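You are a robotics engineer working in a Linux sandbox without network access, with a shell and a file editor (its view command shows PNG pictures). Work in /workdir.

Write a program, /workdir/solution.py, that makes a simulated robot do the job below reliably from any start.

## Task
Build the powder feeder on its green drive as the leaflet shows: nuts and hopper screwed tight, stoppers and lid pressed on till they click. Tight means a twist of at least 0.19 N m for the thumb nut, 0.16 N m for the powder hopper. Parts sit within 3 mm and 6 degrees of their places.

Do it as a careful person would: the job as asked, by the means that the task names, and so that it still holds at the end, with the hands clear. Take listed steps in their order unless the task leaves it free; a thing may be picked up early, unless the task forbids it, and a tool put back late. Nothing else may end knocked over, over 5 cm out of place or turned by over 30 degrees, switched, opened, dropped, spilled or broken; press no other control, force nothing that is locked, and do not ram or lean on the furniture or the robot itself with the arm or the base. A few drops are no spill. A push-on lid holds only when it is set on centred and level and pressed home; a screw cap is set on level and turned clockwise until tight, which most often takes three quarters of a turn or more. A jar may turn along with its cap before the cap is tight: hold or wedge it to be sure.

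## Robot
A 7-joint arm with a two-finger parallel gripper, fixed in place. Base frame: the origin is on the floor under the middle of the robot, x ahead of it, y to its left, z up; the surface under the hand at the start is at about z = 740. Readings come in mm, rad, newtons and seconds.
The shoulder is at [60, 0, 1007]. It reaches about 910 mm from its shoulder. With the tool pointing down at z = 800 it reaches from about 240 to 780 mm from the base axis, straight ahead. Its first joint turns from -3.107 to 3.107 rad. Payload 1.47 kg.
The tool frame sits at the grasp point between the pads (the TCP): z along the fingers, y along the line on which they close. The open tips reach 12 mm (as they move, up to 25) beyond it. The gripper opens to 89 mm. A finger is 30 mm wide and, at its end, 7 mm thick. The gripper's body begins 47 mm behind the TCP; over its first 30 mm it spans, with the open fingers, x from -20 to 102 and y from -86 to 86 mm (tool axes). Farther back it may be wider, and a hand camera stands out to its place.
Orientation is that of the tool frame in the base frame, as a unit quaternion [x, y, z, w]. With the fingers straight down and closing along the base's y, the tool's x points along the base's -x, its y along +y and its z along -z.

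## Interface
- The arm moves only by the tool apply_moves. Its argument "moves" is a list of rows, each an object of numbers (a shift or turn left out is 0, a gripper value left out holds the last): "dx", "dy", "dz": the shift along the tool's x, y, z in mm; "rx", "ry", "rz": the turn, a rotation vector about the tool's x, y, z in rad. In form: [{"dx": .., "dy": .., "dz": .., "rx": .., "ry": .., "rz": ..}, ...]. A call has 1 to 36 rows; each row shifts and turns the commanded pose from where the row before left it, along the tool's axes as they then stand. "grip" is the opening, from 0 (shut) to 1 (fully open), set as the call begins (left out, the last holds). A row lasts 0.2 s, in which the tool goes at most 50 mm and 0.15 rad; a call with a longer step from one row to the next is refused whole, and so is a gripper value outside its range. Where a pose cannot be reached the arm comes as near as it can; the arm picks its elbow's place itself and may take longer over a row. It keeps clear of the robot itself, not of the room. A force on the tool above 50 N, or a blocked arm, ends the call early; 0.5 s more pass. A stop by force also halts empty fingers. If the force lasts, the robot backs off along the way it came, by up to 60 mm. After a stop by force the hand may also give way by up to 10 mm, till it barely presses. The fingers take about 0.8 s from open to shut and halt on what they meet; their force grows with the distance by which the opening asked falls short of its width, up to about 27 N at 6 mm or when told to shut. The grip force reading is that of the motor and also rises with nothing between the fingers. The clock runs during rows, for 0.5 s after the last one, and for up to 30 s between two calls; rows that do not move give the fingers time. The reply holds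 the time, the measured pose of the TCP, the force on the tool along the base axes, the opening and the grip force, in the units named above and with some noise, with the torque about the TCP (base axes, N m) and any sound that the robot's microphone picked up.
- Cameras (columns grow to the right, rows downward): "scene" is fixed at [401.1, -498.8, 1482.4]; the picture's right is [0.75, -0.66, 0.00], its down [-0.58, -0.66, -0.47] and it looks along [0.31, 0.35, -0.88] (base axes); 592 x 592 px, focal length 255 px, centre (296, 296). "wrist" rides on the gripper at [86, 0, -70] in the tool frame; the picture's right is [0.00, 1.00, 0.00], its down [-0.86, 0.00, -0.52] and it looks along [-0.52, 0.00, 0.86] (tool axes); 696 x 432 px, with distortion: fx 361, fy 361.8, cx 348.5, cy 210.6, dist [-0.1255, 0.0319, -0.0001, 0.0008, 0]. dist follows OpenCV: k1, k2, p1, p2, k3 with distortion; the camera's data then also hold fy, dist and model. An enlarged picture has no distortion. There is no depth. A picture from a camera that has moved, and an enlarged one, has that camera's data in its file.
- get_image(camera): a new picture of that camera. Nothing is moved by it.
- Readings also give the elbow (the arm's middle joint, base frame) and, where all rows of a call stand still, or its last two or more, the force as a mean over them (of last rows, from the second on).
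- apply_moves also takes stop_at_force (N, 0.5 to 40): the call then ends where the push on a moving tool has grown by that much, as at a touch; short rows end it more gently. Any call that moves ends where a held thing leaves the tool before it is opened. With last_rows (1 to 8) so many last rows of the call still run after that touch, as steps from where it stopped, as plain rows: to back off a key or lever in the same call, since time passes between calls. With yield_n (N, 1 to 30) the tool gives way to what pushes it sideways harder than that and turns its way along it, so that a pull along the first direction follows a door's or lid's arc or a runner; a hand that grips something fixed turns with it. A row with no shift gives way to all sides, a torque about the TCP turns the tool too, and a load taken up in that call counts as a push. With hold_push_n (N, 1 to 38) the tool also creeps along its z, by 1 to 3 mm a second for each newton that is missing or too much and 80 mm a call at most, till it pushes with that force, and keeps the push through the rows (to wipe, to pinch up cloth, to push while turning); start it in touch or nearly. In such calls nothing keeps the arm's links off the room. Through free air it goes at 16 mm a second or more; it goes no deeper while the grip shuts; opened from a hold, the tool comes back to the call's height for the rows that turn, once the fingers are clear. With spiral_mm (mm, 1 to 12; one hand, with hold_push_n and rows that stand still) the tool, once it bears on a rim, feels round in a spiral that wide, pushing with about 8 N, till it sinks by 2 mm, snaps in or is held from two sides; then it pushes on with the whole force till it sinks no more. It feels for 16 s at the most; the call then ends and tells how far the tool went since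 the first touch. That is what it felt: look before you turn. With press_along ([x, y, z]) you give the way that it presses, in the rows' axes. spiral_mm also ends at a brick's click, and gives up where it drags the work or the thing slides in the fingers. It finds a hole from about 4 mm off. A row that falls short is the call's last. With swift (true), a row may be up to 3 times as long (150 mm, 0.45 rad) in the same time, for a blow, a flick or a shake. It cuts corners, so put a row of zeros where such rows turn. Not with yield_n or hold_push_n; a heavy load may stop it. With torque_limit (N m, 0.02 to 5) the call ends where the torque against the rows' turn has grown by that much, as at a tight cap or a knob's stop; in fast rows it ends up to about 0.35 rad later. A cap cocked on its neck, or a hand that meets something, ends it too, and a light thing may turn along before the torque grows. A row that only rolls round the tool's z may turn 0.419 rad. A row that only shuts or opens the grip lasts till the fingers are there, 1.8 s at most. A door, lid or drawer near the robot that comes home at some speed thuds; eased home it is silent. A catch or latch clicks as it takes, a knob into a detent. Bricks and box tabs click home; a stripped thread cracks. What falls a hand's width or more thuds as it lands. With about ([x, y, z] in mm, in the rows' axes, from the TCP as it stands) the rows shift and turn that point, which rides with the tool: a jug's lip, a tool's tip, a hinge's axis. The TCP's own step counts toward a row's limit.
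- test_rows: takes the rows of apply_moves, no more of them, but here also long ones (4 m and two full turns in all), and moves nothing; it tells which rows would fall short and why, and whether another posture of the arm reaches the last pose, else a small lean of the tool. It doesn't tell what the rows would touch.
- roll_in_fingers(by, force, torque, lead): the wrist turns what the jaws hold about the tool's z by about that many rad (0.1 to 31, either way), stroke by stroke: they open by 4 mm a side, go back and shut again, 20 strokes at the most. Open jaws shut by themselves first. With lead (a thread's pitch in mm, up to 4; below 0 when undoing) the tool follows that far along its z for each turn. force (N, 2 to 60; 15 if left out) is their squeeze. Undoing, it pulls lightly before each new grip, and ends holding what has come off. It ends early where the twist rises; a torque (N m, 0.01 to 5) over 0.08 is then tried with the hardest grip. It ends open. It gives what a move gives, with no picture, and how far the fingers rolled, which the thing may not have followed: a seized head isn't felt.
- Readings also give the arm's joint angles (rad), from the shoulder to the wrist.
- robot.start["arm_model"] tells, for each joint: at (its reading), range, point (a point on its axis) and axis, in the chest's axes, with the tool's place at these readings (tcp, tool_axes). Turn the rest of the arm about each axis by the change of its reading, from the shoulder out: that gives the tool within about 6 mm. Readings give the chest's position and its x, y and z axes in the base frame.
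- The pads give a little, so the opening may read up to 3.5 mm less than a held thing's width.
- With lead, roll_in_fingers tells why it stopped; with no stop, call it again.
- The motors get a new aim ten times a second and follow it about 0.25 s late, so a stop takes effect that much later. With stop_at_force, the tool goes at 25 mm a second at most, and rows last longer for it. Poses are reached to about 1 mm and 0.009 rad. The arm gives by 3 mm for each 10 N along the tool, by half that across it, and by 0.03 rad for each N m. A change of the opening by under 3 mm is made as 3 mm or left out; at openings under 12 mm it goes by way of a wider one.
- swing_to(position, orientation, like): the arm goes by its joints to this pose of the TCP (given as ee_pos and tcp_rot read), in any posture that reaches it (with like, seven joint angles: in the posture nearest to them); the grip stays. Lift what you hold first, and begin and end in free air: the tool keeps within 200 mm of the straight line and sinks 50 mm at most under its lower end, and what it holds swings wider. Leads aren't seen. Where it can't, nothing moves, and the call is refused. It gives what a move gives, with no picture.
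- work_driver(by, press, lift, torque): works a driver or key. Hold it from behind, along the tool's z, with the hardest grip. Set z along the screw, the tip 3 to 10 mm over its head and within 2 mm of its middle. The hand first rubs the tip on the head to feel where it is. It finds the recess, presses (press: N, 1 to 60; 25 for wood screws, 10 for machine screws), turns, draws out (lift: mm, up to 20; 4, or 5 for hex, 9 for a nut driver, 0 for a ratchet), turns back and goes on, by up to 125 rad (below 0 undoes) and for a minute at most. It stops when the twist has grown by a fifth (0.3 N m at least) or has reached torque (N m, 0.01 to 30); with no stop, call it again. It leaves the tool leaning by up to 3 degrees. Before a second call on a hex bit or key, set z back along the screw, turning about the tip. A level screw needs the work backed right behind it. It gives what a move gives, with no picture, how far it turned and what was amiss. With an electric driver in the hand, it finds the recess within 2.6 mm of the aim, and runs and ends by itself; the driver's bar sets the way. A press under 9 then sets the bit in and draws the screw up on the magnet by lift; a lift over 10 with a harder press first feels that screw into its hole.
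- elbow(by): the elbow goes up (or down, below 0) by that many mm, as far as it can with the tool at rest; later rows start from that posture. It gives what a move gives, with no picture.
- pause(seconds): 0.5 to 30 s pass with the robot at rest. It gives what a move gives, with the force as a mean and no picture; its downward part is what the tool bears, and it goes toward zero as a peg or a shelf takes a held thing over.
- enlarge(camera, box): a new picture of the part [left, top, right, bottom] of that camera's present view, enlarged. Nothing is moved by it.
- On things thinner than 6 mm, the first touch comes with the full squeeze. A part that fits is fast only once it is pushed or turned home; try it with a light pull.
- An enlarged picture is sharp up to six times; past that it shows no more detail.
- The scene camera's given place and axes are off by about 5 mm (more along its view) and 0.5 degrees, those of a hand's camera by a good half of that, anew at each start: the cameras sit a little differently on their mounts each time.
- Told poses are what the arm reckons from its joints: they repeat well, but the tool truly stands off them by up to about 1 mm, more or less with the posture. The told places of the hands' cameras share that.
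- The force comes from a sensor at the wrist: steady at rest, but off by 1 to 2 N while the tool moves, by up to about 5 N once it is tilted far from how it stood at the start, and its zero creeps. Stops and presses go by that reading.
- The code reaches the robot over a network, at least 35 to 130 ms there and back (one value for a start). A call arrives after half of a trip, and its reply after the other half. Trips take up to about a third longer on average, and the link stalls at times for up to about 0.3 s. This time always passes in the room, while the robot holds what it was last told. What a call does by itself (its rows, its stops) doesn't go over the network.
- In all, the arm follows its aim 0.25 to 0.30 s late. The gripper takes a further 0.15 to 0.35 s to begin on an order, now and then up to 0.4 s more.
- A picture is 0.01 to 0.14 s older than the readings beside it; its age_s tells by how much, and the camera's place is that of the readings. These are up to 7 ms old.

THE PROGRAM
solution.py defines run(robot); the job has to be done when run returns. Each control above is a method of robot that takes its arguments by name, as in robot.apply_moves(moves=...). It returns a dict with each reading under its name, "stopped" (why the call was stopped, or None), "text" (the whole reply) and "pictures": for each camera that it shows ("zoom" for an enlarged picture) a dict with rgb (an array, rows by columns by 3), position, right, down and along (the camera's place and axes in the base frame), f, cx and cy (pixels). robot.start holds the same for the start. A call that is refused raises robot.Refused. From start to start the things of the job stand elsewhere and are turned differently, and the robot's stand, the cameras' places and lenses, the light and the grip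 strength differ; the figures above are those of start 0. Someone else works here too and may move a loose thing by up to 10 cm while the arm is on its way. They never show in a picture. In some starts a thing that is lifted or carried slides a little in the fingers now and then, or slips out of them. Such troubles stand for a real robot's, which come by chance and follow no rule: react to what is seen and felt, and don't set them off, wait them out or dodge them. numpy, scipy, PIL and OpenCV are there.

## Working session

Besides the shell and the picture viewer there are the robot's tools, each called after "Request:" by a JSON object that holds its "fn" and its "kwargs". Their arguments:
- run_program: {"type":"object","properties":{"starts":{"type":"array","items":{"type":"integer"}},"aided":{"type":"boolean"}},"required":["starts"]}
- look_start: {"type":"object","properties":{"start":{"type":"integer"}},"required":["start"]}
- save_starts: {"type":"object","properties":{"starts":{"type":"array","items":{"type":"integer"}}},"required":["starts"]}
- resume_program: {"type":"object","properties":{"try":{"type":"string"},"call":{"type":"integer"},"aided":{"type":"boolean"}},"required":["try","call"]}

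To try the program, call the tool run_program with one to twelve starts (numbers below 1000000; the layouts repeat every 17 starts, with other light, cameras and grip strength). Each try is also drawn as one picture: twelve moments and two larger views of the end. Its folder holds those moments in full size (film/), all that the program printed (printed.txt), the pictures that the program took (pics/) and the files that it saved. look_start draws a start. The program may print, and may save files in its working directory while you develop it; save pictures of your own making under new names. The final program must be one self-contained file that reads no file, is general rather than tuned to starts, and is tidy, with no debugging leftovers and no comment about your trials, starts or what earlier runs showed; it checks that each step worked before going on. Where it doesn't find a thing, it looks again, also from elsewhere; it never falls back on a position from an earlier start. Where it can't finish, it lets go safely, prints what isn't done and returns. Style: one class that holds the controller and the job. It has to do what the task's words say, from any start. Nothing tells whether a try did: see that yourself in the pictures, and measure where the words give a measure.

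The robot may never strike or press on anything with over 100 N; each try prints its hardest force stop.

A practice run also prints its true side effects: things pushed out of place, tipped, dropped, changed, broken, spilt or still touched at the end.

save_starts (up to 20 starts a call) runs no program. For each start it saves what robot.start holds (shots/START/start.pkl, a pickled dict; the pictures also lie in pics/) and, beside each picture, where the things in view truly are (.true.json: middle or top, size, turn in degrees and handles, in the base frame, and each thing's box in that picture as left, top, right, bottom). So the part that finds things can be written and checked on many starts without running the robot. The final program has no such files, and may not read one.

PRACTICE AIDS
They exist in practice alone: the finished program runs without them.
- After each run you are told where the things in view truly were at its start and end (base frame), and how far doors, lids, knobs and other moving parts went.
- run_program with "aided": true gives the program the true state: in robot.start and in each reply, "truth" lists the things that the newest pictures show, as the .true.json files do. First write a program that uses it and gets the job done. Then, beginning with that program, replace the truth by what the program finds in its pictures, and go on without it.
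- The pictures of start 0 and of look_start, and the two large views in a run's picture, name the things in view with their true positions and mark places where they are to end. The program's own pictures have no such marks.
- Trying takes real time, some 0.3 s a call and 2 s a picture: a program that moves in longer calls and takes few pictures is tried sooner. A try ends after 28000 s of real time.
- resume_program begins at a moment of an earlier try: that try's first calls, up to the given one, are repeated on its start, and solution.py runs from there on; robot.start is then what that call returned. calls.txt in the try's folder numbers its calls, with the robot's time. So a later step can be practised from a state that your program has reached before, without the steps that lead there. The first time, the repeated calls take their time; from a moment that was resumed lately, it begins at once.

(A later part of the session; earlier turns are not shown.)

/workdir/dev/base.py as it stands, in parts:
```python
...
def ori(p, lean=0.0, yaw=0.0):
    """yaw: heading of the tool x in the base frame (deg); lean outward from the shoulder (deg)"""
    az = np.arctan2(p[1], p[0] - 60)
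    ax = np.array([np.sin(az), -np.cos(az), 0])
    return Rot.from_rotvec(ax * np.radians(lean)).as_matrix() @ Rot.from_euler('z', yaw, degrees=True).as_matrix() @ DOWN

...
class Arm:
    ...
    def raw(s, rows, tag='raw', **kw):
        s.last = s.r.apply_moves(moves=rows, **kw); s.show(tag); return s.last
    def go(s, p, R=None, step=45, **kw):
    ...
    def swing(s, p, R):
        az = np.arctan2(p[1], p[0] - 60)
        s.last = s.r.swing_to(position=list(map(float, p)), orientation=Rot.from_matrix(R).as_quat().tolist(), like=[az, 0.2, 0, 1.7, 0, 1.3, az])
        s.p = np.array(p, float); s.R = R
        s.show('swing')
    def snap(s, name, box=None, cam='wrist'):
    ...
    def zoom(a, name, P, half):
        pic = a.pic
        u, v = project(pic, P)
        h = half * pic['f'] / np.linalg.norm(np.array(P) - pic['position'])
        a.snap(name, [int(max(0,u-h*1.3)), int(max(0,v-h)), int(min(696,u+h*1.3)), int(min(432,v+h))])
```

```bash
cd /workdir/runs/005_start0; sed -e 's/the force on the tool changed by as much as was asked; the commanded pose now lies on the row.s line, as far along as the tool got//' -e 's/ q \[.*//' printed.txt | head -82 | cut -c1-170; python3 -c "
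import cv2, numpy as np
def L(n): return cv2.imread(n+'.png')
N=['a','b','c','f0','f3','f7']
rows=[np.hstack([L(n) for n in N[i:i+3]]) for i in (0,3)]
cv2.imwrite('/workdir/pics/a.png', np.vstack(rows))
"
```

```text
swing t 3.7 [500.4, -0.4, 1030.5] [1.0, -0.001, -0.001, 0.001] None F [0.0, -0.2, 0.2] M [0.01, 0.0, 0.0] gap 88.8 0.0
time: 3.7
ee_pos: [500.4, -0.4, 1030.5]
tcp_rot: [1.0, -0.001, -0.001, 0.001]
wrist_force: [0.0, -0.2, 0.2]
moment: [0.01, 0.0, 0.0]
finger_gap: 88.8
finger_force: 0.0
joint angles: [0.009, -0.129, -0.009, 1.998, -0.002, 1.272, 0.003]
elbow: [74.0, 0.0, 1304.1]
chest position: [0.1, 0.1, 1006.9]
chest axes: [[1.0, 0.0, 0.0], [0.0, 1.0, 0.0], [0.0, 0.0, 1.0]]
raw t 4.5 [500.2, 0.2, 1030.3] [1.0, 0.0, -0.001, 0.001] None F [0.1, -0.1, 0.0] M [0.01, 0.01, 0.01] gap 88.8 0.1
raw t 5.3 [500.2, 0.2, 1030.3] [1.0, 0.0, -0.001, 0.001] None F [0.1, -0.1, -0.1] M [0.02, 0.01, 0.0] gap 88.8 0.0
raw t 6.2 [500.2, 0.2, 1030.3] [1.0, 0.0, -0.001, 0.001] None F [0.2, 0.0, 0.0] M [0.0, 0.03, 0.0] gap 88.8 0.1
go [500  60 850] t 7.8 [499.7, 60.4, 849.8] [1.0, 0.0, -0.002, 0.002] None F [0.7, -0.1, 0.5] M [0.02, 0.1, -0.01] gap 88.8 0.1
raw t 8.6 [499.6, 60.2, 850.2] [1.0, 0.0, -0.001, 0.001] None F [0.3, 0.0, 0.2] M [0.01, 0.04, 0.0] gap 88.8 0.0
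raw t 9.4 [499.7, 60.2, 850.3] [1.0, 0.0, -0.001, 0.001] None F [0.4, -0.1, 0.1] M [0.01, 0.05, 0.0] gap 88.8 0.1
raw t 10.2 [499.7, 60.2, 850.2] [1.0, 0.0, -0.001, 0.001] None F [0.5, -0.1, 0.1] M [0.01, 0.07, 0.0] gap 88.8 0.0
raw t 11.0 [500.5, 59.6, 850.1] [1.0, 0.0, -0.001, 0.001] None F [0.1, 0.0, 0.2] M [0.0, 0.02, 0.0] gap 88.8 0.0
raw t 11.8 [500.4, 59.7, 850.1] [1.0, 0.0, -0.001, 0.001] None F [0.2, 0.0, 0.2] M [0.0, 0.02, 0.0] gap 88.8 0.0
raw t 12.6 [500.5, 59.7, 850.2] [1.0, 0.0, -0.001, 0.001] None F [0.2, -0.1, 0.1] M [0.01, 0.03, 0.0] gap 88.8 0.0
raw t 13.4 [500.5, 59.7, 850.1] [1.0, 0.0, -0.001, 0.001] None F [0.0, 0.0, 0.3] M [0.0, 0.0, -0.01] gap 88.8 0.1
raw t 14.2 [500.5, 59.7, 850.1] [1.0, 0.0, -0.001, 0.001] None F [0.2, -0.1, 0.3] M [0.0, 0.02, 0.0] gap 88.8 0.1
raw t 15.0 [500.5, 59.7, 850.1] [1.0, 0.0, -0.001, 0.001] None F [0.2, -0.1, 0.3] M [0.01, 0.03, 0.0] gap 88.8 0.0
go [500  60 775] t 16.0 [500.5, 59.9, 775.3] [1.0, 0.0, -0.002, 0.001] None F [0.6, 0.0, 0.4] M [0.0, 0.06, 0.0] gap 88.8 0.1
raw t 17.2 [500.1, 59.9, 775.2] [1.0, 0.0, -0.001, 0.001] None F [0.2, -0.2, 0.1] M [0.02, 0.03, 0.0] gap 88.8 0.1
go [500  60 745] t 23.0 [500.0, 60.0, 751.9] [1.0, 0.0, -0.001, 0.001] stopped in row 26:  F [-0.1, -0.2, 0.7] M [0.03, 0.01, 0.01] gap 88.8 0.0
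time: 23.0
ee_pos: [500.0, 60.0, 751.9]
tcp_rot: [1.0, 0.0, -0.001, 0.001]
wrist_force: [-0.1, -0.2, 0.7]
moment: [0.03, 0.01, 0.01]
finger_gap: 88.8
finger_force: 0.0
joint angles: [0.08, 0.325, 0.052, 2.342, -0.038, 0.476, 0.164]
elbow: [203.0, 14.1, 1268.0]
joints allow a turn about the tool's z of: [3.665, -4.014]
chest position: [0.1, 0.1, 1006.9]
chest axes: [[1.0, 0.0, 0.0], [0.0, 1.0, 0.0], [0.0, 0.0, 1.0]]
stopped in row 26: 
raw t 24.2 [500.0, 60.0, 751.9] [1.0, 0.0, -0.001, 0.001] None F [-0.1, 0.0, 0.6] M [0.02, 0.02, 0.01] gap 88.8 0.2
raw t 25.6 [500.2, 60.0, 751.8] [1.0, 0.0, -0.001, 0.0] None F [-0.1, -0.2, 2.7] M [0.06, 0.0, 0.02] gap 88.8 0.3
go [500  60 775] t 27.0 [499.4, 60.2, 773.9] [1.0, 0.0, -0.001, 0.0] None F [0.3, -0.2, 0.0] M [0.02, 0.05, 0.0] gap 74.0 0.0
raw t 28.2 [499.4, 60.2, 773.9] [1.0, 0.0, -0.001, 0.0] None F [0.3, -0.3, 0.0] M [0.04, 0.04, -0.01] gap 74.0 0.0
go [500  60 745] t 32.6 [499.9, 60.1, 757.0] [1.0, 0.0, -0.001, 0.0] stopped in row 19:  F [0.1, -0.2, 0.4] M [0.02, 0.03, 0.01] gap 74.0 0.1
raw t 33.8 [500.0, 60.1, 757.0] [1.0, 0.0, -0.001, 0.0] None F [0.2, -0.1, 0.2] M [0.01, 0.02, 0.01] gap 74.0 0.0
raw t 35.2 [500.1, 60.1, 757.0] [1.0, 0.0, -0.001, 0.0] None F [-0.4, -0.2, 2.6] M [0.0, 0.04, 0.01] gap 74.0 0.4
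go [500  60 775] t 36.6 [499.7, 60.0, 773.5] [1.0, 0.001, -0.002, 0.0] None F [0.1, -0.3, 0.2] M [0.03, 0.01, -0.01] gap 52.9 0.0
raw t 37.8 [499.7, 60.1, 773.4] [1.0, 0.001, -0.002, 0.0] None F [0.1, -0.2, 0.1] M [0.02, 0.02, -0.01] gap 52.9 0.1
go [500  60 745] t 41.3 [499.8, 60.0, 761.8] [1.0, 0.001, -0.002, 0.0] stopped in row 14:  F [0.0, -0.1, 0.1] M [0.0, 0.0, 0.0] gap 52.9 0.0
raw t 42.5 [499.9, 60.0, 761.8] [1.0, 0.001, -0.002, 0.0] None F [0.0, 0.0, 0.0] M [-0.01, 0.0, 0.01] gap 52.9 0.1
raw t 43.9 [500.0, 60.1, 761.7] [1.0, 0.001, -0.001, 0.0] None F [-0.1, 0.0, 2.5] M [0.02, -0.04, 0.01] gap 52.9 0.1
go [500  60 775] t 45.2 [499.5, 60.3, 773.9] [1.0, 0.001, 0.0, 0.0] None F [-0.1, -0.2, 0.0] M [0.03, -0.02, -0.01] gap 35.9 0.1
raw t 46.4 [499.6, 60.3, 773.9] [1.0, 0.001, 0.0, 0.0] None F [0.0, -0.3, 0.0] M [0.05, -0.01, 0.0] gap 35.9 0.1
go [500  60 745] t 49.6 [499.5, 60.0, 763.8] [1.0, 0.001, 0.0, 0.0] stopped in row 13:  F [0.0, -0.3, 0.8] M [0.05, 0.02, 0.0] gap 35.9 0.1
raw t 50.8 [499.5, 60.0, 763.8] [1.0, 0.001, 0.0, 0.0] None F [0.1, -0.2, 0.3] M [0.04, 0.01, 0.0] gap 35.9 0.2
raw t 52.2 [499.6, 60.1, 763.7] [1.0, 0.001, 0.0, 0.0] None F [-0.8, -0.2, 2.8] M [0.02, 0.03, 0.0] gap 35.9 0.0
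go [500  60 775] t 53.6 [499.8, 59.3, 774.3] [1.0, 0.001, 0.0, 0.0] None F [0.2, 0.1, 0.2] M [-0.02, 0.02, 0.0] gap 25.9 0.1
raw t 54.8 [499.8, 59.3, 774.2] [1.0, 0.001, 0.0, 0.0] None F [0.2, 0.0, 0.2] M [-0.01, 0.03, 0.0] gap 25.9 0.1
go [500  60 745] t 57.7 [499.7, 59.4, 764.5] [1.0, 0.001, 0.0, 0.0] stopped in row 11:  F [0.1, -0.1, 0.5] M [0.0, -0.01, 0.01] gap 25.9 0.1
raw t 58.9 [499.7, 59.4, 764.5] [1.0, 0.001, -0.001, 0.0] None F [0.2, -0.1, 0.3] M [-0.01, 0.03, 0.01] gap 25.9 0.0
raw t 60.3 [500.3, 59.7, 764.3] [1.0, 0.001, -0.001, 0.0] None F [-0.6, -0.2, 2.5] M [-0.01, 0.05, 0.0] gap 25.9 0.2
go [500  60 775] t 61.6 [500.0, 59.9, 774.5] [1.0, 0.001, -0.001, 0.0] None F [0.0, 0.1, 0.1] M [-0.02, -0.01, -0.01] gap 18.1 0.0
raw t 62.8 [500.0, 59.8, 774.4] [1.0, 0.001, -0.001, 0.0] None F [0.0, 0.1, 0.1] M [-0.02, -0.01, -0.01] gap 18.1 0.1
go [500  60 745] t 65.9 [500.1, 59.9, 764.5] [1.0, 0.001, -0.002, 0.0] stopped in row 12:  F [0.1, 0.0, 0.9] M [-0.01, 0.04, 0.0] gap 18.1 0.0
raw t 67.1 [500.2, 59.9, 764.5] [1.0, 0.001, -0.001, 0.0] None F [0.3, 0.0, 0.4] M [-0.01, 0.05, 0.0] gap 18.1 0.0
raw t 68.5 [500.3, 60.0, 764.5] [1.0, 0.001, -0.001, 0.0] None F [-0.3, -0.1, 2.7] M [0.0, 0.04, 0.0] gap 18.1 0.0
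go [500  60 775] t 69.8 [499.4, 60.2, 774.0] [1.0, 0.001, -0.001, 0.0] None F [0.2, 0.1, 0.0] M [-0.03, 0.02, -0.01] gap 8.1 0.1
raw t 71.1 [499.3, 60.1, 773.9] [1.0, 0.001, -0.001, 0.0] None F [0.1, 0.0, 0.0] M [-0.01, 0.02, -0.01] gap 8.1 0.1
go [500  60 745] t 74.2 [499.6, 60.0, 764.4] [1.0, 0.001, -0.001, 0.0] stopped in row 12:  F [-0.1, 0.1, 0.4] M [-0.03, 0.01, 0.0] gap 8.1 0.1
raw t 75.4 [499.6, 60.0, 764.4] [1.0, 0.001, -0.001, 0.0] None F [0.0, 0.0, 0.2] M [-0.01, 0.01, 0.0] gap 8.1 0.2
raw t 76.8 [499.7, 60.0, 764.4] [1.0, 0.001, -0.001, 0.0] None F [-0.6, 0.1, 2.6] M [-0.04, 0.02, 0.0] gap 8.1 0.0
go [500  60 775] t 78.2 [499.9, 60.2, 774.4] [1.0, 0.001, -0.001, 0.0] None F [0.0, -0.2, 0.0] M [0.02, -0.01, -0.01] gap 0.0 5.9
raw t 79.3 [499.8, 60.2, 774.3] [1.0, 0.001, -0.001, 0.0] None F [0.1, -0.2, -0.1] M [0.02, 0.01, -0.01] gap 0.0 5.6
go [500  60 745] t 82.5 [499.7, 60.0, 763.7] [1.0, 0.001, -0.001, 0.0] stopped in row 12:  F [0.2, 0.1, 0.3] M [-0.02, 0.0, 0.0] gap 0.0 6.4
raw t 83.7 [499.6, 60.0, 763.7] [1.0, 0.001, -0.001, 0.0] None F [0.2, 0.0, 0.3] M [-0.02, 0.03, 0.0] gap 0.0 5.8
raw t 85.0 [499.7, 60.1, 763.7] [1.0, 0.001, -0.001, 0.0] None F [-0.6, -0.1, 2.8] M [-0.02, 0.03, 0.0] gap 0.0 6.0
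go [500  60 900] t 86.5 [499.9, 60.1, 899.5] [1.0, 0.001, 0.0, -0.001] None F [0.0, -0.2, 0.3] M [0.03, -0.03, 0.0] gap 88.8 0.0
raw t 87.8 [499.7, 60.0, 899.3] [1.0, 0.001, 0.0, 0.0] None F [0.1, -0.2, 0.2] M [0.01, 0.01, 0.0] gap 88.8 0.2
go [ 650 -250 1080] t 90.2 [649.6, -250.1, 1079.2] [0.977, -0.002, 0.198, 0.084] None F [-0.2, 0.3, -0.5] M [-0.06, -0.06, -0.02] gap 88.8 0.0
go [ 680  100 1080] t 92.4 [679.6, 99.4, 1078.4] [0.976, -0.002, 0.214, -0.033] None F [0.4, 0.2, -0.7] M [-0.04, 0.02, -0.01] gap 88.8 0.0
```

View /workdir/pics/a.png

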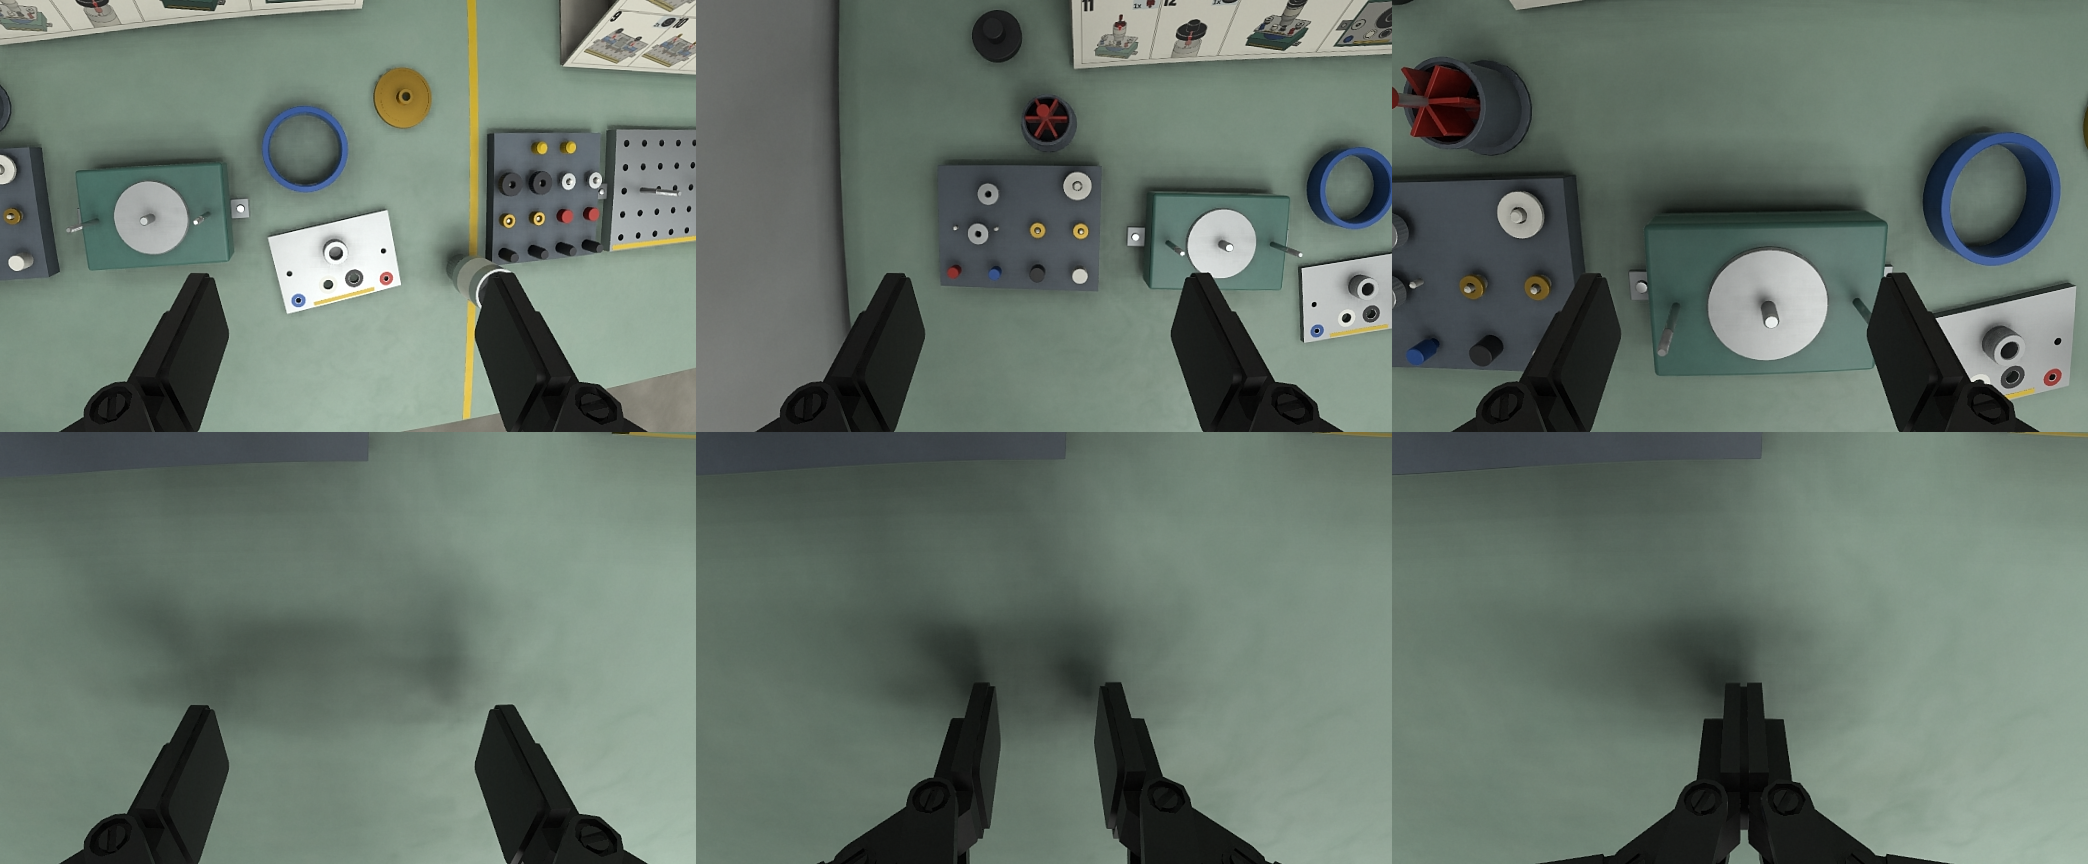

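```bash
cd /workdir
cat >> dev/base.py <<'EOF'
    def aim(a, P, dist, yaw=0, lean=0, off=0):
        """put P on the camera's axis (tilted by off deg toward the fingers) at dist"""
        R = ori(P, lean, yaw)
        t = np.radians(31.2 + off)
        tcp = np.array(P) - R @ (np.array([86, 0, -70]) + dist * np.array([-np.sin(t), 0, np.cos(t)]))
        return a.go(tcp, R)
EOF
cat dev/base.py > solution.py; cat >> solution.py <<'EOF'

def run(robot):
    a = Arm(robot)
    p = [500, 0, 1030]
    a.swing(p, ori(p))
    D = [650, -60, 790]
    k = 0
    for dist, yaw, lean, off in [(200,0,0,0),(200,0,0,-20),(200,0,0,15),(300,0,0,0),(200,0,25,0),(200,60,0,0),(200,120,0,0),(200,160,0,0),(200,90,0,-20),(200,-60,0,0),(200,-120,0,0),(200,-160,0,0),(200,-90,0,-20),(300,-90,0,0)]:
        if yaw == -60: a.aim(D, 200, 30)
        a.aim(D, dist, yaw, lean, off)
        a.raw([{}])
        a.snap(f'D{k}w'); a.zoom(f'D{k}', D, 65); k += 1
    T = {t['name']: t['centre'] for t in robot.start['truth']} if isinstance(robot.start['truth'], list) else {t['name']: t['centre'] for t in robot.start['truth']['things']}
    for name, P, half, dist, views in [
        ('W', [712,85,771], 22, 170, [(0,10,0),(120,0,10),(-120,0,10)]),
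        ('B', [660,80,768], 16, 150, [(0,0,0),(120,0,10),(-120,0,10)]),
        ('S', [608,80,768], 18, 150, [(0,0,0),(120,0,10),(-120,0,10)]),
        ('G', [608,180,770], 18, 150, [(0,0,0),(120,0,10),(-120,0,10)]),
        ('N', [655,199,770], 20, 150, [(0,0,0),(120,0,10),(-120,0,10)]),
        ('T', [785,120,800], 60, 220, [(0,30,0),(130,15,5),(-130,10,5)]),
        ('L', [891,184,757], 40, 300, [(-150,20,-10),(0,45,0),(150,20,-10)]),
        ('C', [575,-285,752], 65, 200, [(0,0,0),(-120,0,10),(0,25,0),(120,0,10)]),
        ('R', [716,-252,752], 60, 200, [(120,0,10),(0,25,0),(-120,10,0)]),
        ('M', [776,-376,748], 45, 200, [(-150,20,0),(0,40,0),(140,20,0)]),
        ('H', [550,-454,800], 65, 200, [(140,0,0),(0,20,0),(-140,0,0)]),
        ]:
        a.go(a.p*[1,1,0]+[0,0,930]); 
        q = np.array([min(P[0],680), P[1]*0.9, 930]); a.go(q, ori(q, 15, 0))
        for i, (yaw, lean, off) in enumerate(views):
            if i: a.aim(P, dist+40, 0, lean, off)
            a.aim(P, dist, yaw, lean, off)
            a.raw([{}])
            a.snap(f'{name}{i}w'); a.zoom(f'{name}{i}', P, half)
EOF
sed -i '/T = {t/d' solution.py
```

```text
(no output)
```

Request:
{"fn": "run_program", "kwargs": {"starts": [0]}}

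```text
start 0: the program crashed; ended at 223 s after 191 calls; force stops 0; side effects: none; picture: runs/006_start0/film.png
truly, at the start (base frame, mm): white thrust washer middle [712.0, 85.0, 771.0], turned 90.0 degrees; metering disc middle [776.0, -376.0, 748.0], turned 104.0 degrees; chamber ring middle [716.0, -252.0, 753.0], turned 110.0 degrees; chamber cover middle [575.0, -285.0, 752.0], turned -81.0 degrees; brass washer middle [660.0, 80.0, 771.0], turned 90.0 degrees; spreader shoe middle [608.0, 80.0, 760.0], turned 90.0 degrees; suction shoe middle [608.0, 130.0, 760.0], turned 90.0 degrees; stirrer middle [785.0, 120.0, 795.0], turned 90.0 degrees; thumb nut middle [702.0, 187.0, 770.0], turned 90.0 degrees; thumb nut middle [655.0, 199.0, 770.0], turned 98.0 degrees; gas stopper middle [608.0, 180.0, 768.0], turned 90.0 degrees; outlet stopper middle [608.0, 230.0, 768.0], turned 90.0 degrees; powder hopper middle [550.0, -454.0, 788.0], turned -87.0 degrees; hopper lid middle [891.0, 184.0, 757.0], turned 69.0 degrees
truly, at the end (base frame, mm): metering disc middle [776.0, -376.0, 748.0], turned 104.0 degrees; chamber ring middle [716.0, -252.0, 753.0], turned 110.0 degrees; chamber cover middle [575.0, -285.0, 752.0], turned -81.0 degrees; spreader shoe middle [608.0, 80.0, 760.0], turned 90.0 degrees; suction shoe middle [608.0, 130.0, 760.0], turned 90.0 degrees; thumb nut middle [708.0, 142.0, 770.0], turned 86.0 degrees; thumb nut middle [655.0, 199.0, 770.0], turned 98.0 degrees; powder hopper middle [550.0, -454.0, 788.0], turned -87.0 degrees; hopper lid middle [891.0, 184.0, 757.0], turned 69.0 degrees; knurled nut middle [664.0, -511.0, 766.0], turned 90.0 degrees; brass bush middle [616.0, -511.0, 764.0], turned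 90.0 degrees; locating pin middle [570.0, -511.0, 763.0], turned 90.0 degrees; spatter cap middle [710.0, -557.0, 766.0], turned 90.0 degrees; knurled nut middle [664.0, -557.0, 766.0], turned 90.0 degrees; brass bush middle [616.0, -557.0, 764.0], turned 90.0 degrees; locating pin middle [570.0, -557.0, 763.0], turned 90.0 degrees
5] t 211.0 [781.3, -317.7, 945.5] [0.984, 0.019, 0.175, 0.037] None F [-0.4, 0.2, -0.4] M [-0.04, -0.09, -0.01] gap 88.8 0.1 q [-0.45, 1.141, 0.051, 0.452, 0.042, 1.199, -0.485]
raw t 211.8 [781.4, -317.7, 945.6] [0.984, 0.019, 0.175, 0.037] None F [-0.3, 0.1, -0.1] M [-0.01, -0.05, -0.01] gap 88.8 0.1 q [-0.45, 1.138, 0.049, 0.461, 0.044, 1.196, -0.485]
go [ 560.6 -255.8  888.8] t 215.4 [713.5, -339.2, 972.4] [0.577, 0.778, 0.242, 0.054] None F [0.5, 0.0, 0.2] M [-0.01, 0.08, 0.01] gap 88.8 0.1 q [-0.735, 1.162, 0.557, 0.379, -0.031, 1.491, -2.402]
go [ 554.  -263.6  850.1] t 216.2 [714.8, -339.0, 968.4] [0.578, 0.777, 0.243, 0.053] None F [0.3, 0.0, 0.3] M [-0.02, 0.07, 0.01] gap 88.8 0.1 q [-0.733, 1.169, 0.555, 0.377, -0.031, 1.485, -2.402]
raw t 217.0 [714.8, -339.1, 968.5] [0.578, 0.777, 0.243, 0.053] None F [0.4, 0.0, 0.3] M [-0.03, 0.07, 0.01] gap 88.8 0.0 q [-0.733, 1.169, 0.555, 0.377, -0.031, 1.485, -2.402]
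go [ 647.1 -285.   862.6] t 219.5 [711.8, -244.6, 970.0] [0.615, 0.775, 0.043, 0.141] None F [-0.2, 0.3, 0.1] M [-0.04, -0.03, -0.02] gap 88.8 0.1 q [-0.634, 0.604, 0.393, 1.333, -0.283, 0.956, -2.007]
go [ 552.1 -245.4  832.5] t 222.1 [706.4, -308.8, 956.5] [0.024, 0.988, -0.05, 0.142] None F [0.3, 0.2, -0.2] M [-0.01, 0.03, -0.02] gap 88.8 0.1 q [-1.129, 1.196, 1.506, 1.155, -1.316, 1.386, -3.056]
raw t 222.9 [706.6, -308.8, 956.4] [0.025, 0.988, -0.05, 0.141] None F [0.0, 0.2, 0.1] M [-0.02, 0.0, -0.01] gap 88.8 0.1 q [-1.126, 1.194, 1.503, 1.152, -1.314, 1.388, -3.056]
Traceback (most recent call last):
  File "solution.py", line 113, in run
    a.snap(f'{name}{i}w'); a.zoom(f'{name}{i}', P, half)
                           ~~~~~~^^^^^^^^^^^^^^^^^^^^^^^
  File "solution.py", line 75, in zoom
    a.snap(name, [int(max(0,u-h*1.3)), int(max(0,v-h)), int(min(696,u+h*1.3)), int(min(432,v+h))])
    ~~~~~~^^^^^^^^^^^^^^^^^^^^^^^^^^^^^^^^^^^^^^^^^^^^^^^^^^^^^^^^^^^^^^^^^^^^^^^^^^^^^^^^^^^^^^^^
  File "solution.py", line 67, in snap
    r = s.r.enlarge(camera=cam, box=box); pic = r['pictures']['zoom']
Refused: -138 is not a number from 0 to 432
```

```bash
cd /workdir/runs/006_start0; grep '^go' printed.txt | python3 -c "
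import sys,re,numpy as np
for i,l in enumerate(sys.stdin):
    m=re.findall(r'\[([^\]]*)\]',l)
    a=np.array(m[0].split(),float); b=np.array(m[1].split(','),float)
    if np.linalg.norm(a-b)>2: print(i,a,b,m[-1]); 
" | head -8; python3 -c "
import cv2, numpy as np,os
def L(n): return cv2.resize(cv2.imread(n+'.png'),(464,289),interpolation=cv2.INTER_AREA) if os.path.exists(n+'.png') else np.zeros((289,464,3),np.uint8)
N=['D0','D2','D4','D6','D7','D12','W0','W1','B0','B1','S0','S1','G0','G1','N0','N1','T0','T1','L0','C0']
rows=[np.hstack([L(n) for n in N[i:i+4]]) for i in range(0,20,4)]
cv2.imwrite('/workdir/pics/a.png', np.vstack(rows))
"
```

```text
55 [827.6 115.9 949.3] [801.  124.7 935. ] 0.215, 1.093, -0.152, 0.513, 0.117, 1.344, -0.456
56 [738.8  83.4 900.1] [748.4  43.8 890.3] 0.422, 0.75, -0.522, 1.333, 0.422, 0.962, 1.511
57 [738.8  83.4 930. ] [745.4  46.7 919.8] 0.431, 0.712, -0.534, 1.312, 0.401, 1.018, 1.529
58 [680.  165.6 930. ] [651.8  81.3 909.6] 0.232, 0.316, -0.119, 1.887, 0.145, 0.693, -0.585
59 [802.8 157.5 946.7] [756.8 145.1 927. ] 0.534, 0.7, -0.501, 1.347, 0.524, 0.878, 1.915
60 [803.5 144.7 975.4] [762.1 138.3 956.9] -0.227, 0.534, 0.452, 1.686, 0.511, 0.351, -0.981
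61 [812.2 151.2 936.9] [769.9 143.  921. ] -0.22, 0.62, 0.468, 1.672, 0.517, 0.279, -1.016
62 [ 843.4  165.3 1001.4] [782.5 180.3 979.8] 0.208, 0.763, 0.031, 1.016, 0.056, 1.028, -0.405
```

View /workdir/pics/a.png

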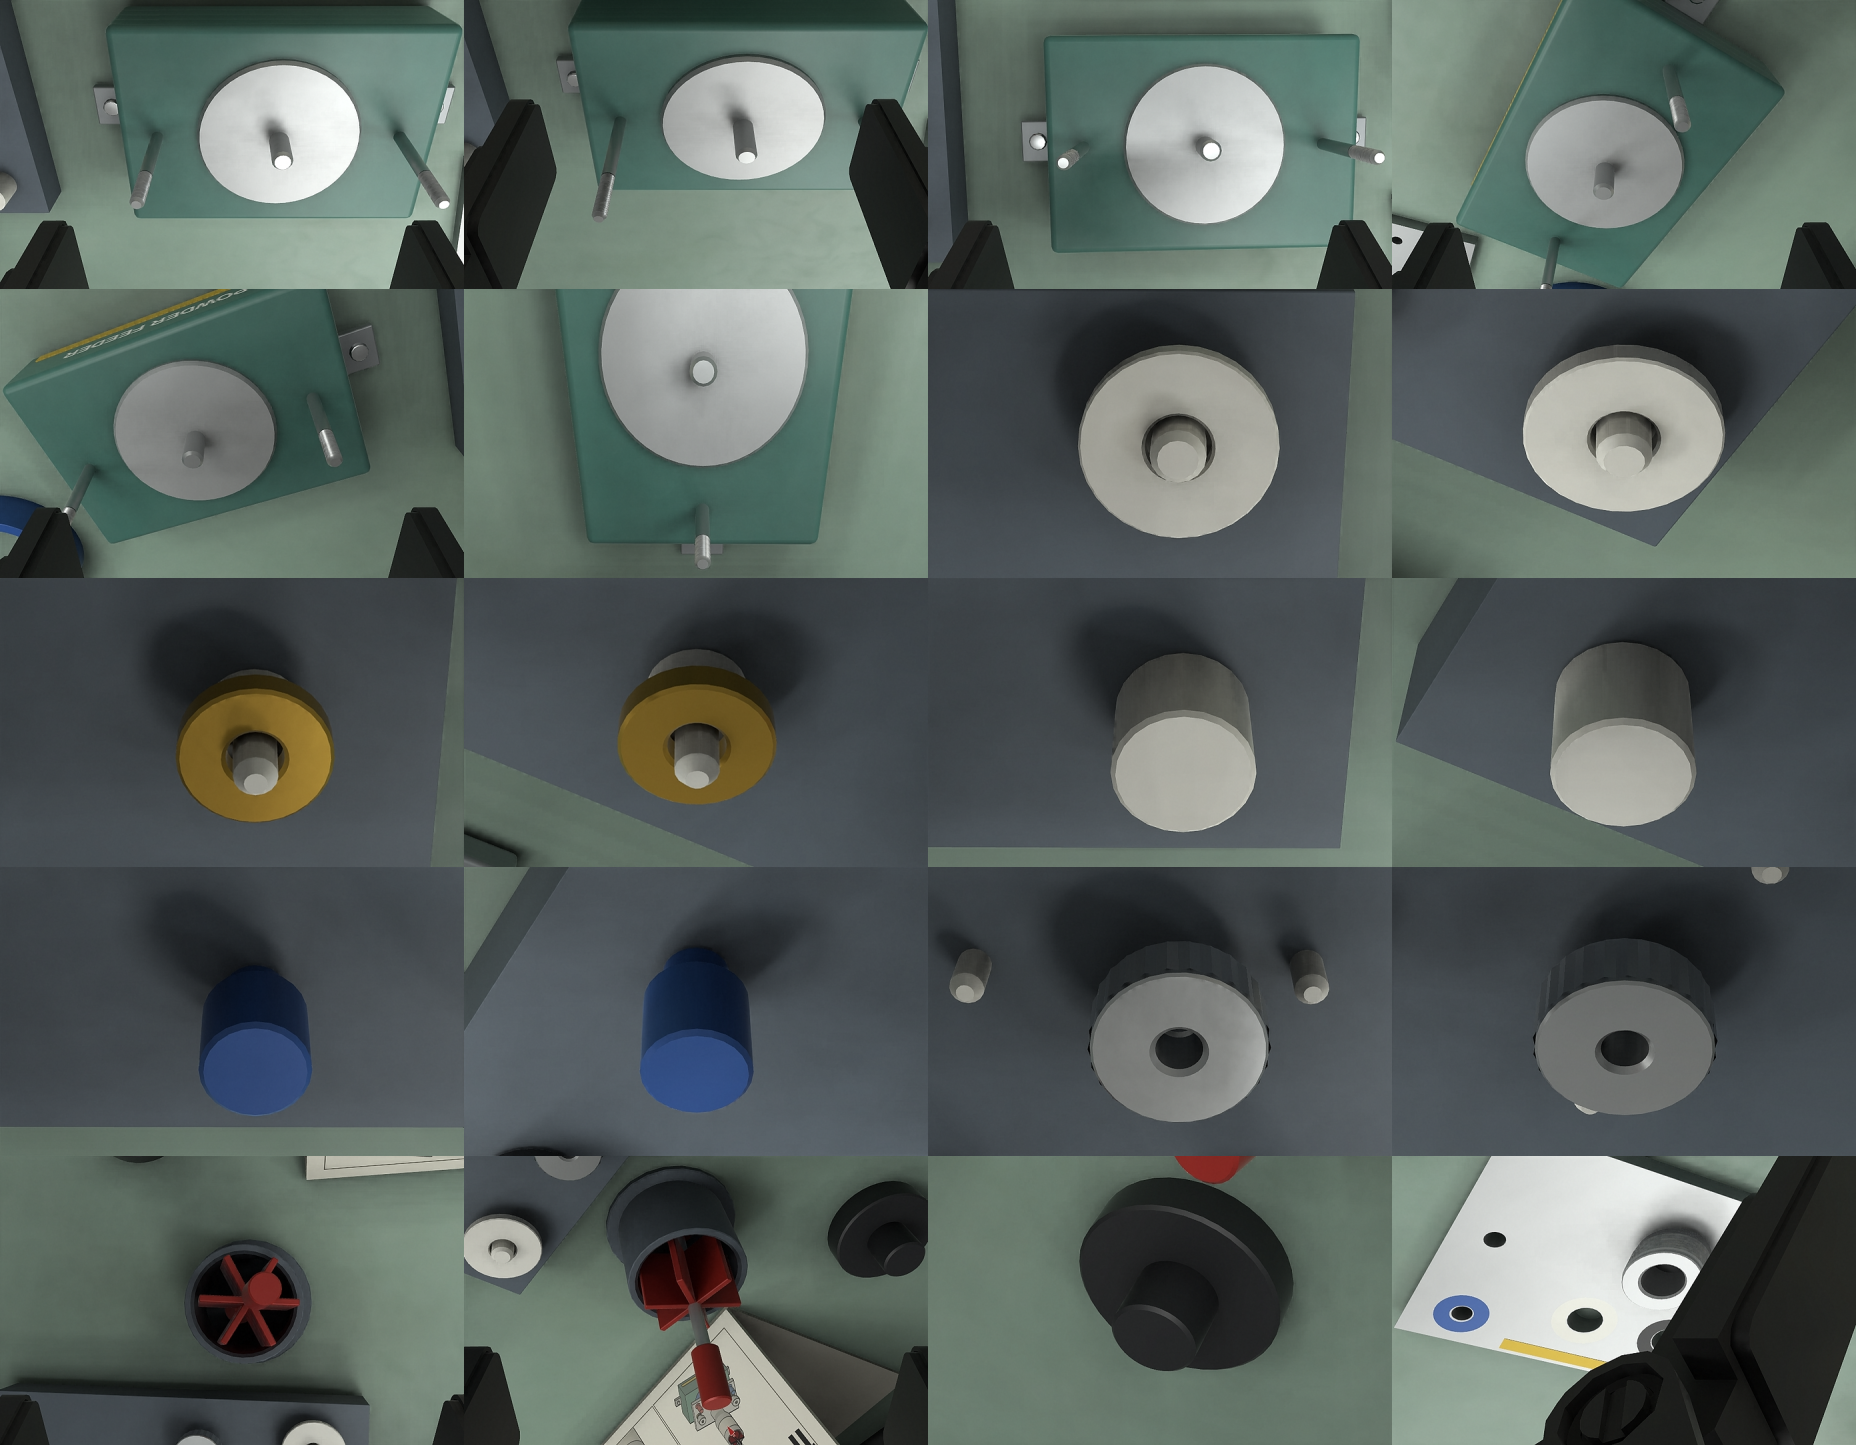

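```bash
cd /workdir; cat > dev/vis.py <<'EOF'
import numpy as np, cv2, pickle
from scipy.spatial.transform import Rotation as Rot
from scipy.optimize import least_squares
from scipy import ndimage as ndi

class View:
    def __init__(s, pic, cal=None):
        s.pic = pic
        s.rgb = np.asarray(pic['rgb'], np.uint8)
        s.R0 = np.array([pic['right'], pic['down'], pic['along']], float).T
        s.p0 = np.array(pic['position'], float)
        s.set(np.zeros(7) if cal is None else cal)
        s._g = {}
    def set(s, cal):
        s.R = s.R0 @ Rot.from_rotvec(cal[3:6]).as_matrix()
        s.p = s.p0 + s.R0 @ cal[:3]
        s.k = 1 + (cal[6] if len(cal) > 6 else 0)
        return s
    def project(s, P):
        c = (np.asarray(P, float) - s.p) @ s.R
        z = np.maximum(c[..., 2], 1)
        x, y = c[..., 0] / z, c[..., 1] / z
        pic = s.pic
        if 'dist' in pic:
            k1, k2, p1, p2, _ = pic['dist']; r2 = x*x + y*y
            g = 1 + k1*r2 + k2*r2*r2
            x, y = x*g + 2*p1*x*y + p2*(r2 + 2*x*x), y*g + p1*(r2 + 2*y*y) + 2*p2*x*y
        return np.stack([pic['cx'] + s.k*pic['f']*x, pic['cy'] + s.k*pic.get('fy', pic['f'])*y], -1) - OFF
    def grad(s, sig):
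        if sig not in s._g:
            im = np.sqrt(s.rgb.astype(np.float32) + 4) * 16 if 0 else s.rgb.astype(np.float32)
            s._g[sig] = (ndi.gaussian_filter(im, (sig, sig, 0), order=(0, 1, 0)), ndi.gaussian_filter(im, (sig, sig, 0), order=(1, 0, 0)))
        return s._g[sig]
    def sample(s, im, uv):
        sh = uv.shape[:-1]
        m = uv.reshape(-1, 2).astype(np.float32)
        n = len(m); pad = (-n) % 1024
        m = np.vstack([m, np.zeros((pad, 2), np.float32)]).reshape(-1, 1024, 2)
        o = cv2.remap(im, m, None, cv2.INTER_LINEAR, borderValue=0)
        return o.reshape((-1,) + im.shape[2:])[:n].reshape(sh + im.shape[2:])
    def edge(s, uv, n, sig=1.0):
        gx, gy = s.grad(sig)
        g = s.sample(gx, uv) * n[..., :1] + s.sample(gy, uv) * n[..., 1:]
        return np.sqrt((g*g).mean(-1))
    def normals(s, X, T):
        uv = s.project(X); t = s.project(X + 0.1*T) - uv
        t /= np.linalg.norm(t, axis=-1, keepdims=True) + 1e-9
        return uv, np.stack([t[..., 1], -t[..., 0]], -1)
    def ortho(s, c, half, res):
        a = np.arange(-half, half + res/2, res)
        X = np.stack(np.broadcast_arrays(c[0] - a[:, None], c[1] - a[None, :], c[2]), -1)
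        return s.sample(s.rgb, s.project(X))
OFF = 0.0
def circle(r, z, n=72):
    a = (np.arange(n) + .5) * 2*np.pi / n
    return np.c_[r*np.cos(a), r*np.sin(a), np.full(n, z)], np.c_[-np.sin(a), np.cos(a), np.zeros(n)]
def load(f, cal=None):
    d = pickle.load(open(f, 'rb')); v = View(d['pic'], cal); v.d = d
    return v
def match(v, X, T, rng, sig=1.0, strongest=False, thr=1.5):
    uv, n = v.normals(X, T)
    d = np.arange(-rng, rng + .01, 0.25)
    g = v.edge(uv[:, None] + d[None, :, None]*n[:, None], n[:, None], sig)
    pk = np.zeros(g.shape, bool); pk[:, 1:-1] = (g[:, 1:-1] >= g[:, :-2]) & (g[:, 1:-1] > g[:, 2:]) & (g[:, 1:-1] > thr)
    sc = np.where(pk, g if strongest else g/(1+(d/(rng/2))**2), -1)
    i = sc.argmax(1); ok = pk[np.arange(len(i)), i]
    h, w = v.rgb.shape[:2]
    ok &= (uv[:, 0] > rng+2) & (uv[:, 0] < w-rng-3) & (uv[:, 1] > rng+2) & (uv[:, 1] < h-rng-3)
    return uv + d[i][:, None]*n, n, ok
EOF
cat > /tmp/t.py <<'EOF'
import sys; sys.path.insert(0,'dev')
from vis import *
V=[load(f'runs/006_start0/D{k}.pkl') for k in range(14)]
for z in (785,790,795):
    ims=[v.ortho([650,-70,z],55,0.4) for v in V]
    cv2.imwrite(f'pics/o{z}.png',np.vstack([np.hstack(ims[:7]),np.hstack(ims[7:])])[:,:,::-1])
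# best circle per view
for v in V:
    out=[]
    for z in (790,):
        best=[]
        for r in np.arange(38,44,0.5):
            X,T=circle(r,z)
            g=np.mgrid[635:670:0.5,-85:-55:0.5].reshape(2,-1).T; C=np.c_[g,np.zeros(len(g))]
            uv,n=v.normals(X[None]+C[:,None],T[None]); e=v.edge(uv,n,1.5); s=(e/(e+5)).mean(1)
            best.append((s.max().round(2),r,*g[s.argmax()]))
        out.append(max(best))
    print(np.array(out), v.p.round())
EOF
python3 /tmp/t.py
```

```text
[[ 5.90e-01  3.80e+01  6.54e+02 -8.05e+01]] [753. -60. 960.]
[[ 5.20e-01  3.80e+01  6.48e+02 -8.05e+01]] [688. -61. 986.]
[[ 5.600e-01  3.800e+01  6.595e+02 -8.000e+01]] [794. -60. 928.]
[[  0.83  38.   652.5  -82.  ]] [ 805.  -61. 1046.]
[[ 5.200e-01  3.800e+01  6.505e+02 -8.050e+01]] [671. -53. 989.]
[[ 5.80e-01  3.80e+01  6.52e+02 -7.60e+01]] [701.  30. 961.]
[[  0.68  38.   648.   -75.5 ]] [597.  30. 961.]
[[  0.66  38.   645.5  -77.  ]] [552. -25. 962.]
[[ 6.100e-01  3.800e+01  6.505e+02 -8.100e+01]] [649. -22. 986.]
[[ 6.4e-01  3.8e+01  6.5e+02 -8.4e+01]] [ 701. -150.  962.]
[[  0.68  38.   646.   -82.5 ]] [ 597. -150.  962.]
[[  0.67  38.   645.   -80.  ]] [552. -96. 961.]
[[ 4.70e-01  3.80e+01  6.48e+02 -7.95e+01]] [ 649. -100.  986.]
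[[  0.71  38.5  647.5  -84.5 ]] [ 650. -216. 1047.]
```

```bash
cd /workdir; cat > /tmp/t.py <<'EOF'
import sys; sys.path.insert(0,'dev')
from vis import *
np.set_printoptions(precision=3,suppress=True,linewidth=160)
V=[load(f'runs/006_start0/D{k}.pkl') for k in range(14)]
W=[load(f'runs/006_start0/D{k}w.pkl') for k in range(14)]
r0,z0=40.,783.
# per-view init
def init(v):
    best=[]
    for r in np.arange(38,42,0.25):
        X,T=circle(r,z0)
        g=np.mgrid[642:658:0.3,-88:-72:0.3].reshape(2,-1).T; C=np.c_[g,np.zeros(len(g))]
        uv,n=v.normals(X[None]+C[:,None],T[None]); e=v.edge(uv,n,1.2); s=(e/(e+8)).mean(1)
        best.append((s.max().round(2),r,*g[s.argmax()]))
    return max(best)
obs=[]
for v in V:
    s,r,x,y=init(v); print(s,r,x,y)
    p=np.array([x,y,z0,r])
    for it in range(3):
        X,T=circle(p[3],p[2],144); m,n,ok=match(v,X+[p[0],p[1],0],T,2,strongest=True)
        f=lambda q: ((v.project(circle(q[2],z0,144)[0]+[q[0],q[1],0])-m)*n).sum(1)[ok]
        q=least_squares(f,p[[0,1,3]],loss='cauchy',f_scale=0.3).x; p[[0,1,3]]=q
    obs.append((m,n,ok))
def res(p,fs):
    cal=np.r_[p[:6],p[10]*fs]
    out=[]
    for v,(m,n,ok) in zip(V,obs):
        v.set(cal); out.append(((v.project(circle(p[9],p[8],144)[0]+[p[6],p[7],0])-m)*n).sum(1)[ok])
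    return out
for fs in (0,1):
    p=least_squares(lambda p:np.concatenate(res(p,fs)),np.r_[np.zeros(6),650,-80,783,40,0],loss='soft_l1',f_scale=0.5,x_scale=[1,1,1,.01,.01,.01,1,1,1,1,.01]).x
    print(p[:3],np.degrees(p[3:6]),p[6:],np.array([np.sqrt((r**2).mean()) for r in res(p,fs)]))
    for v,(m,n,ok) in zip(V,obs):
        f=lambda q: ((v.project(circle(q[2],p[8],144)[0]+[q[0],q[1],0])-m)*n).sum(1)[ok]
        print('  ',least_squares(f,p[[6,7,9]],loss='cauchy',f_scale=0.3).x-p[[6,7,9]], v.pic['f'])
    if fs==0: np.save('dev/cal0.npy',p[:6])
EOF
python3 /tmp/t.py
```

```text
0.82 38.25 648.3 -82.0
0.81 38.5 646.2 -82.0
0.8 38.25 650.1 -82.0
0.83 38.75 648.6 -82.6
0.8 38.25 648.3 -82.0
0.8 38.5 649.8 -82.0
0.72 38.5 650.7 -81.1
0.6 39.25 649.2 -79.0
0.75 38.5 650.4 -83.8
0.73 38.5 647.4 -80.5
0.65 39.25 648.0 -80.2
0.64 39.25 648.6 -79.6
0.53 38.5 648.0 -78.1
0.69 38.75 647.7 -79.9
[-0.749 -0.619 -6.392] [ 0.031 -0.143  0.04 ] [649.035 -81.376 782.879  39.542   0.   ] [0.34  0.306 0.446 0.717 0.288 0.452 0.489 4.237 0.665 0.392 3.911 4.031 0.334 0.664]
   [ 0.027  0.107 -0.057] 640.9
   [ 0.049  0.013 -0.05 ] 739.1
   [-0.114  0.052 -0.09 ] 627.1
   [ 0.321 -0.101 -0.065] 990.0
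   [ 0.017  0.038 -0.071] 644.1
   [ 0.019  0.204 -0.078] 644.4
   [ 0.134 -0.145  0.015] 647.1
   [-0.928  0.851  1.024] 650.1
   [ 0.084 -0.23  -0.006] 743.7
   [-0.102  0.018 -0.036] 646.8
   [-0.532 -0.613  0.975] 647.1
   [-0.918 -0.234  1.006] 647.3
   [ 0.02  -0.068 -0.034] 733.0
   [-0.003  0.262 -0.054] 984.2
[-0.719 -0.56  -5.427] [ 0.045 -0.151  0.037] [649.032 -81.385 782.903  39.555  -0.005] [0.344 0.376 0.457 0.795 0.278 0.435 0.502 4.237 0.627 0.421 3.855 4.    0.394 0.515]
   [ 0.022  0.106 -0.058] 640.9
   [ 0.052  0.018 -0.077] 739.1
   [-0.135  0.051 -0.086] 627.1
   [ 0.357 -0.12  -0.009] 990.0
   [ 0.016  0.035 -0.067] 644.1
   [ 0.021  0.197 -0.068] 644.4
   [ 0.142 -0.149  0.026] 647.1
   [-0.916  0.853  1.03 ] 650.1
   [ 0.088 -0.209 -0.017] 743.7
   [-0.105  0.031 -0.048] 646.8
   [-0.527 -0.593  0.964] 647.1
   [-0.905 -0.221  1.003] 647.3
   [ 0.023 -0.062 -0.059] 733.0
   [ 0.006  0.21  -0.007] 984.2
```

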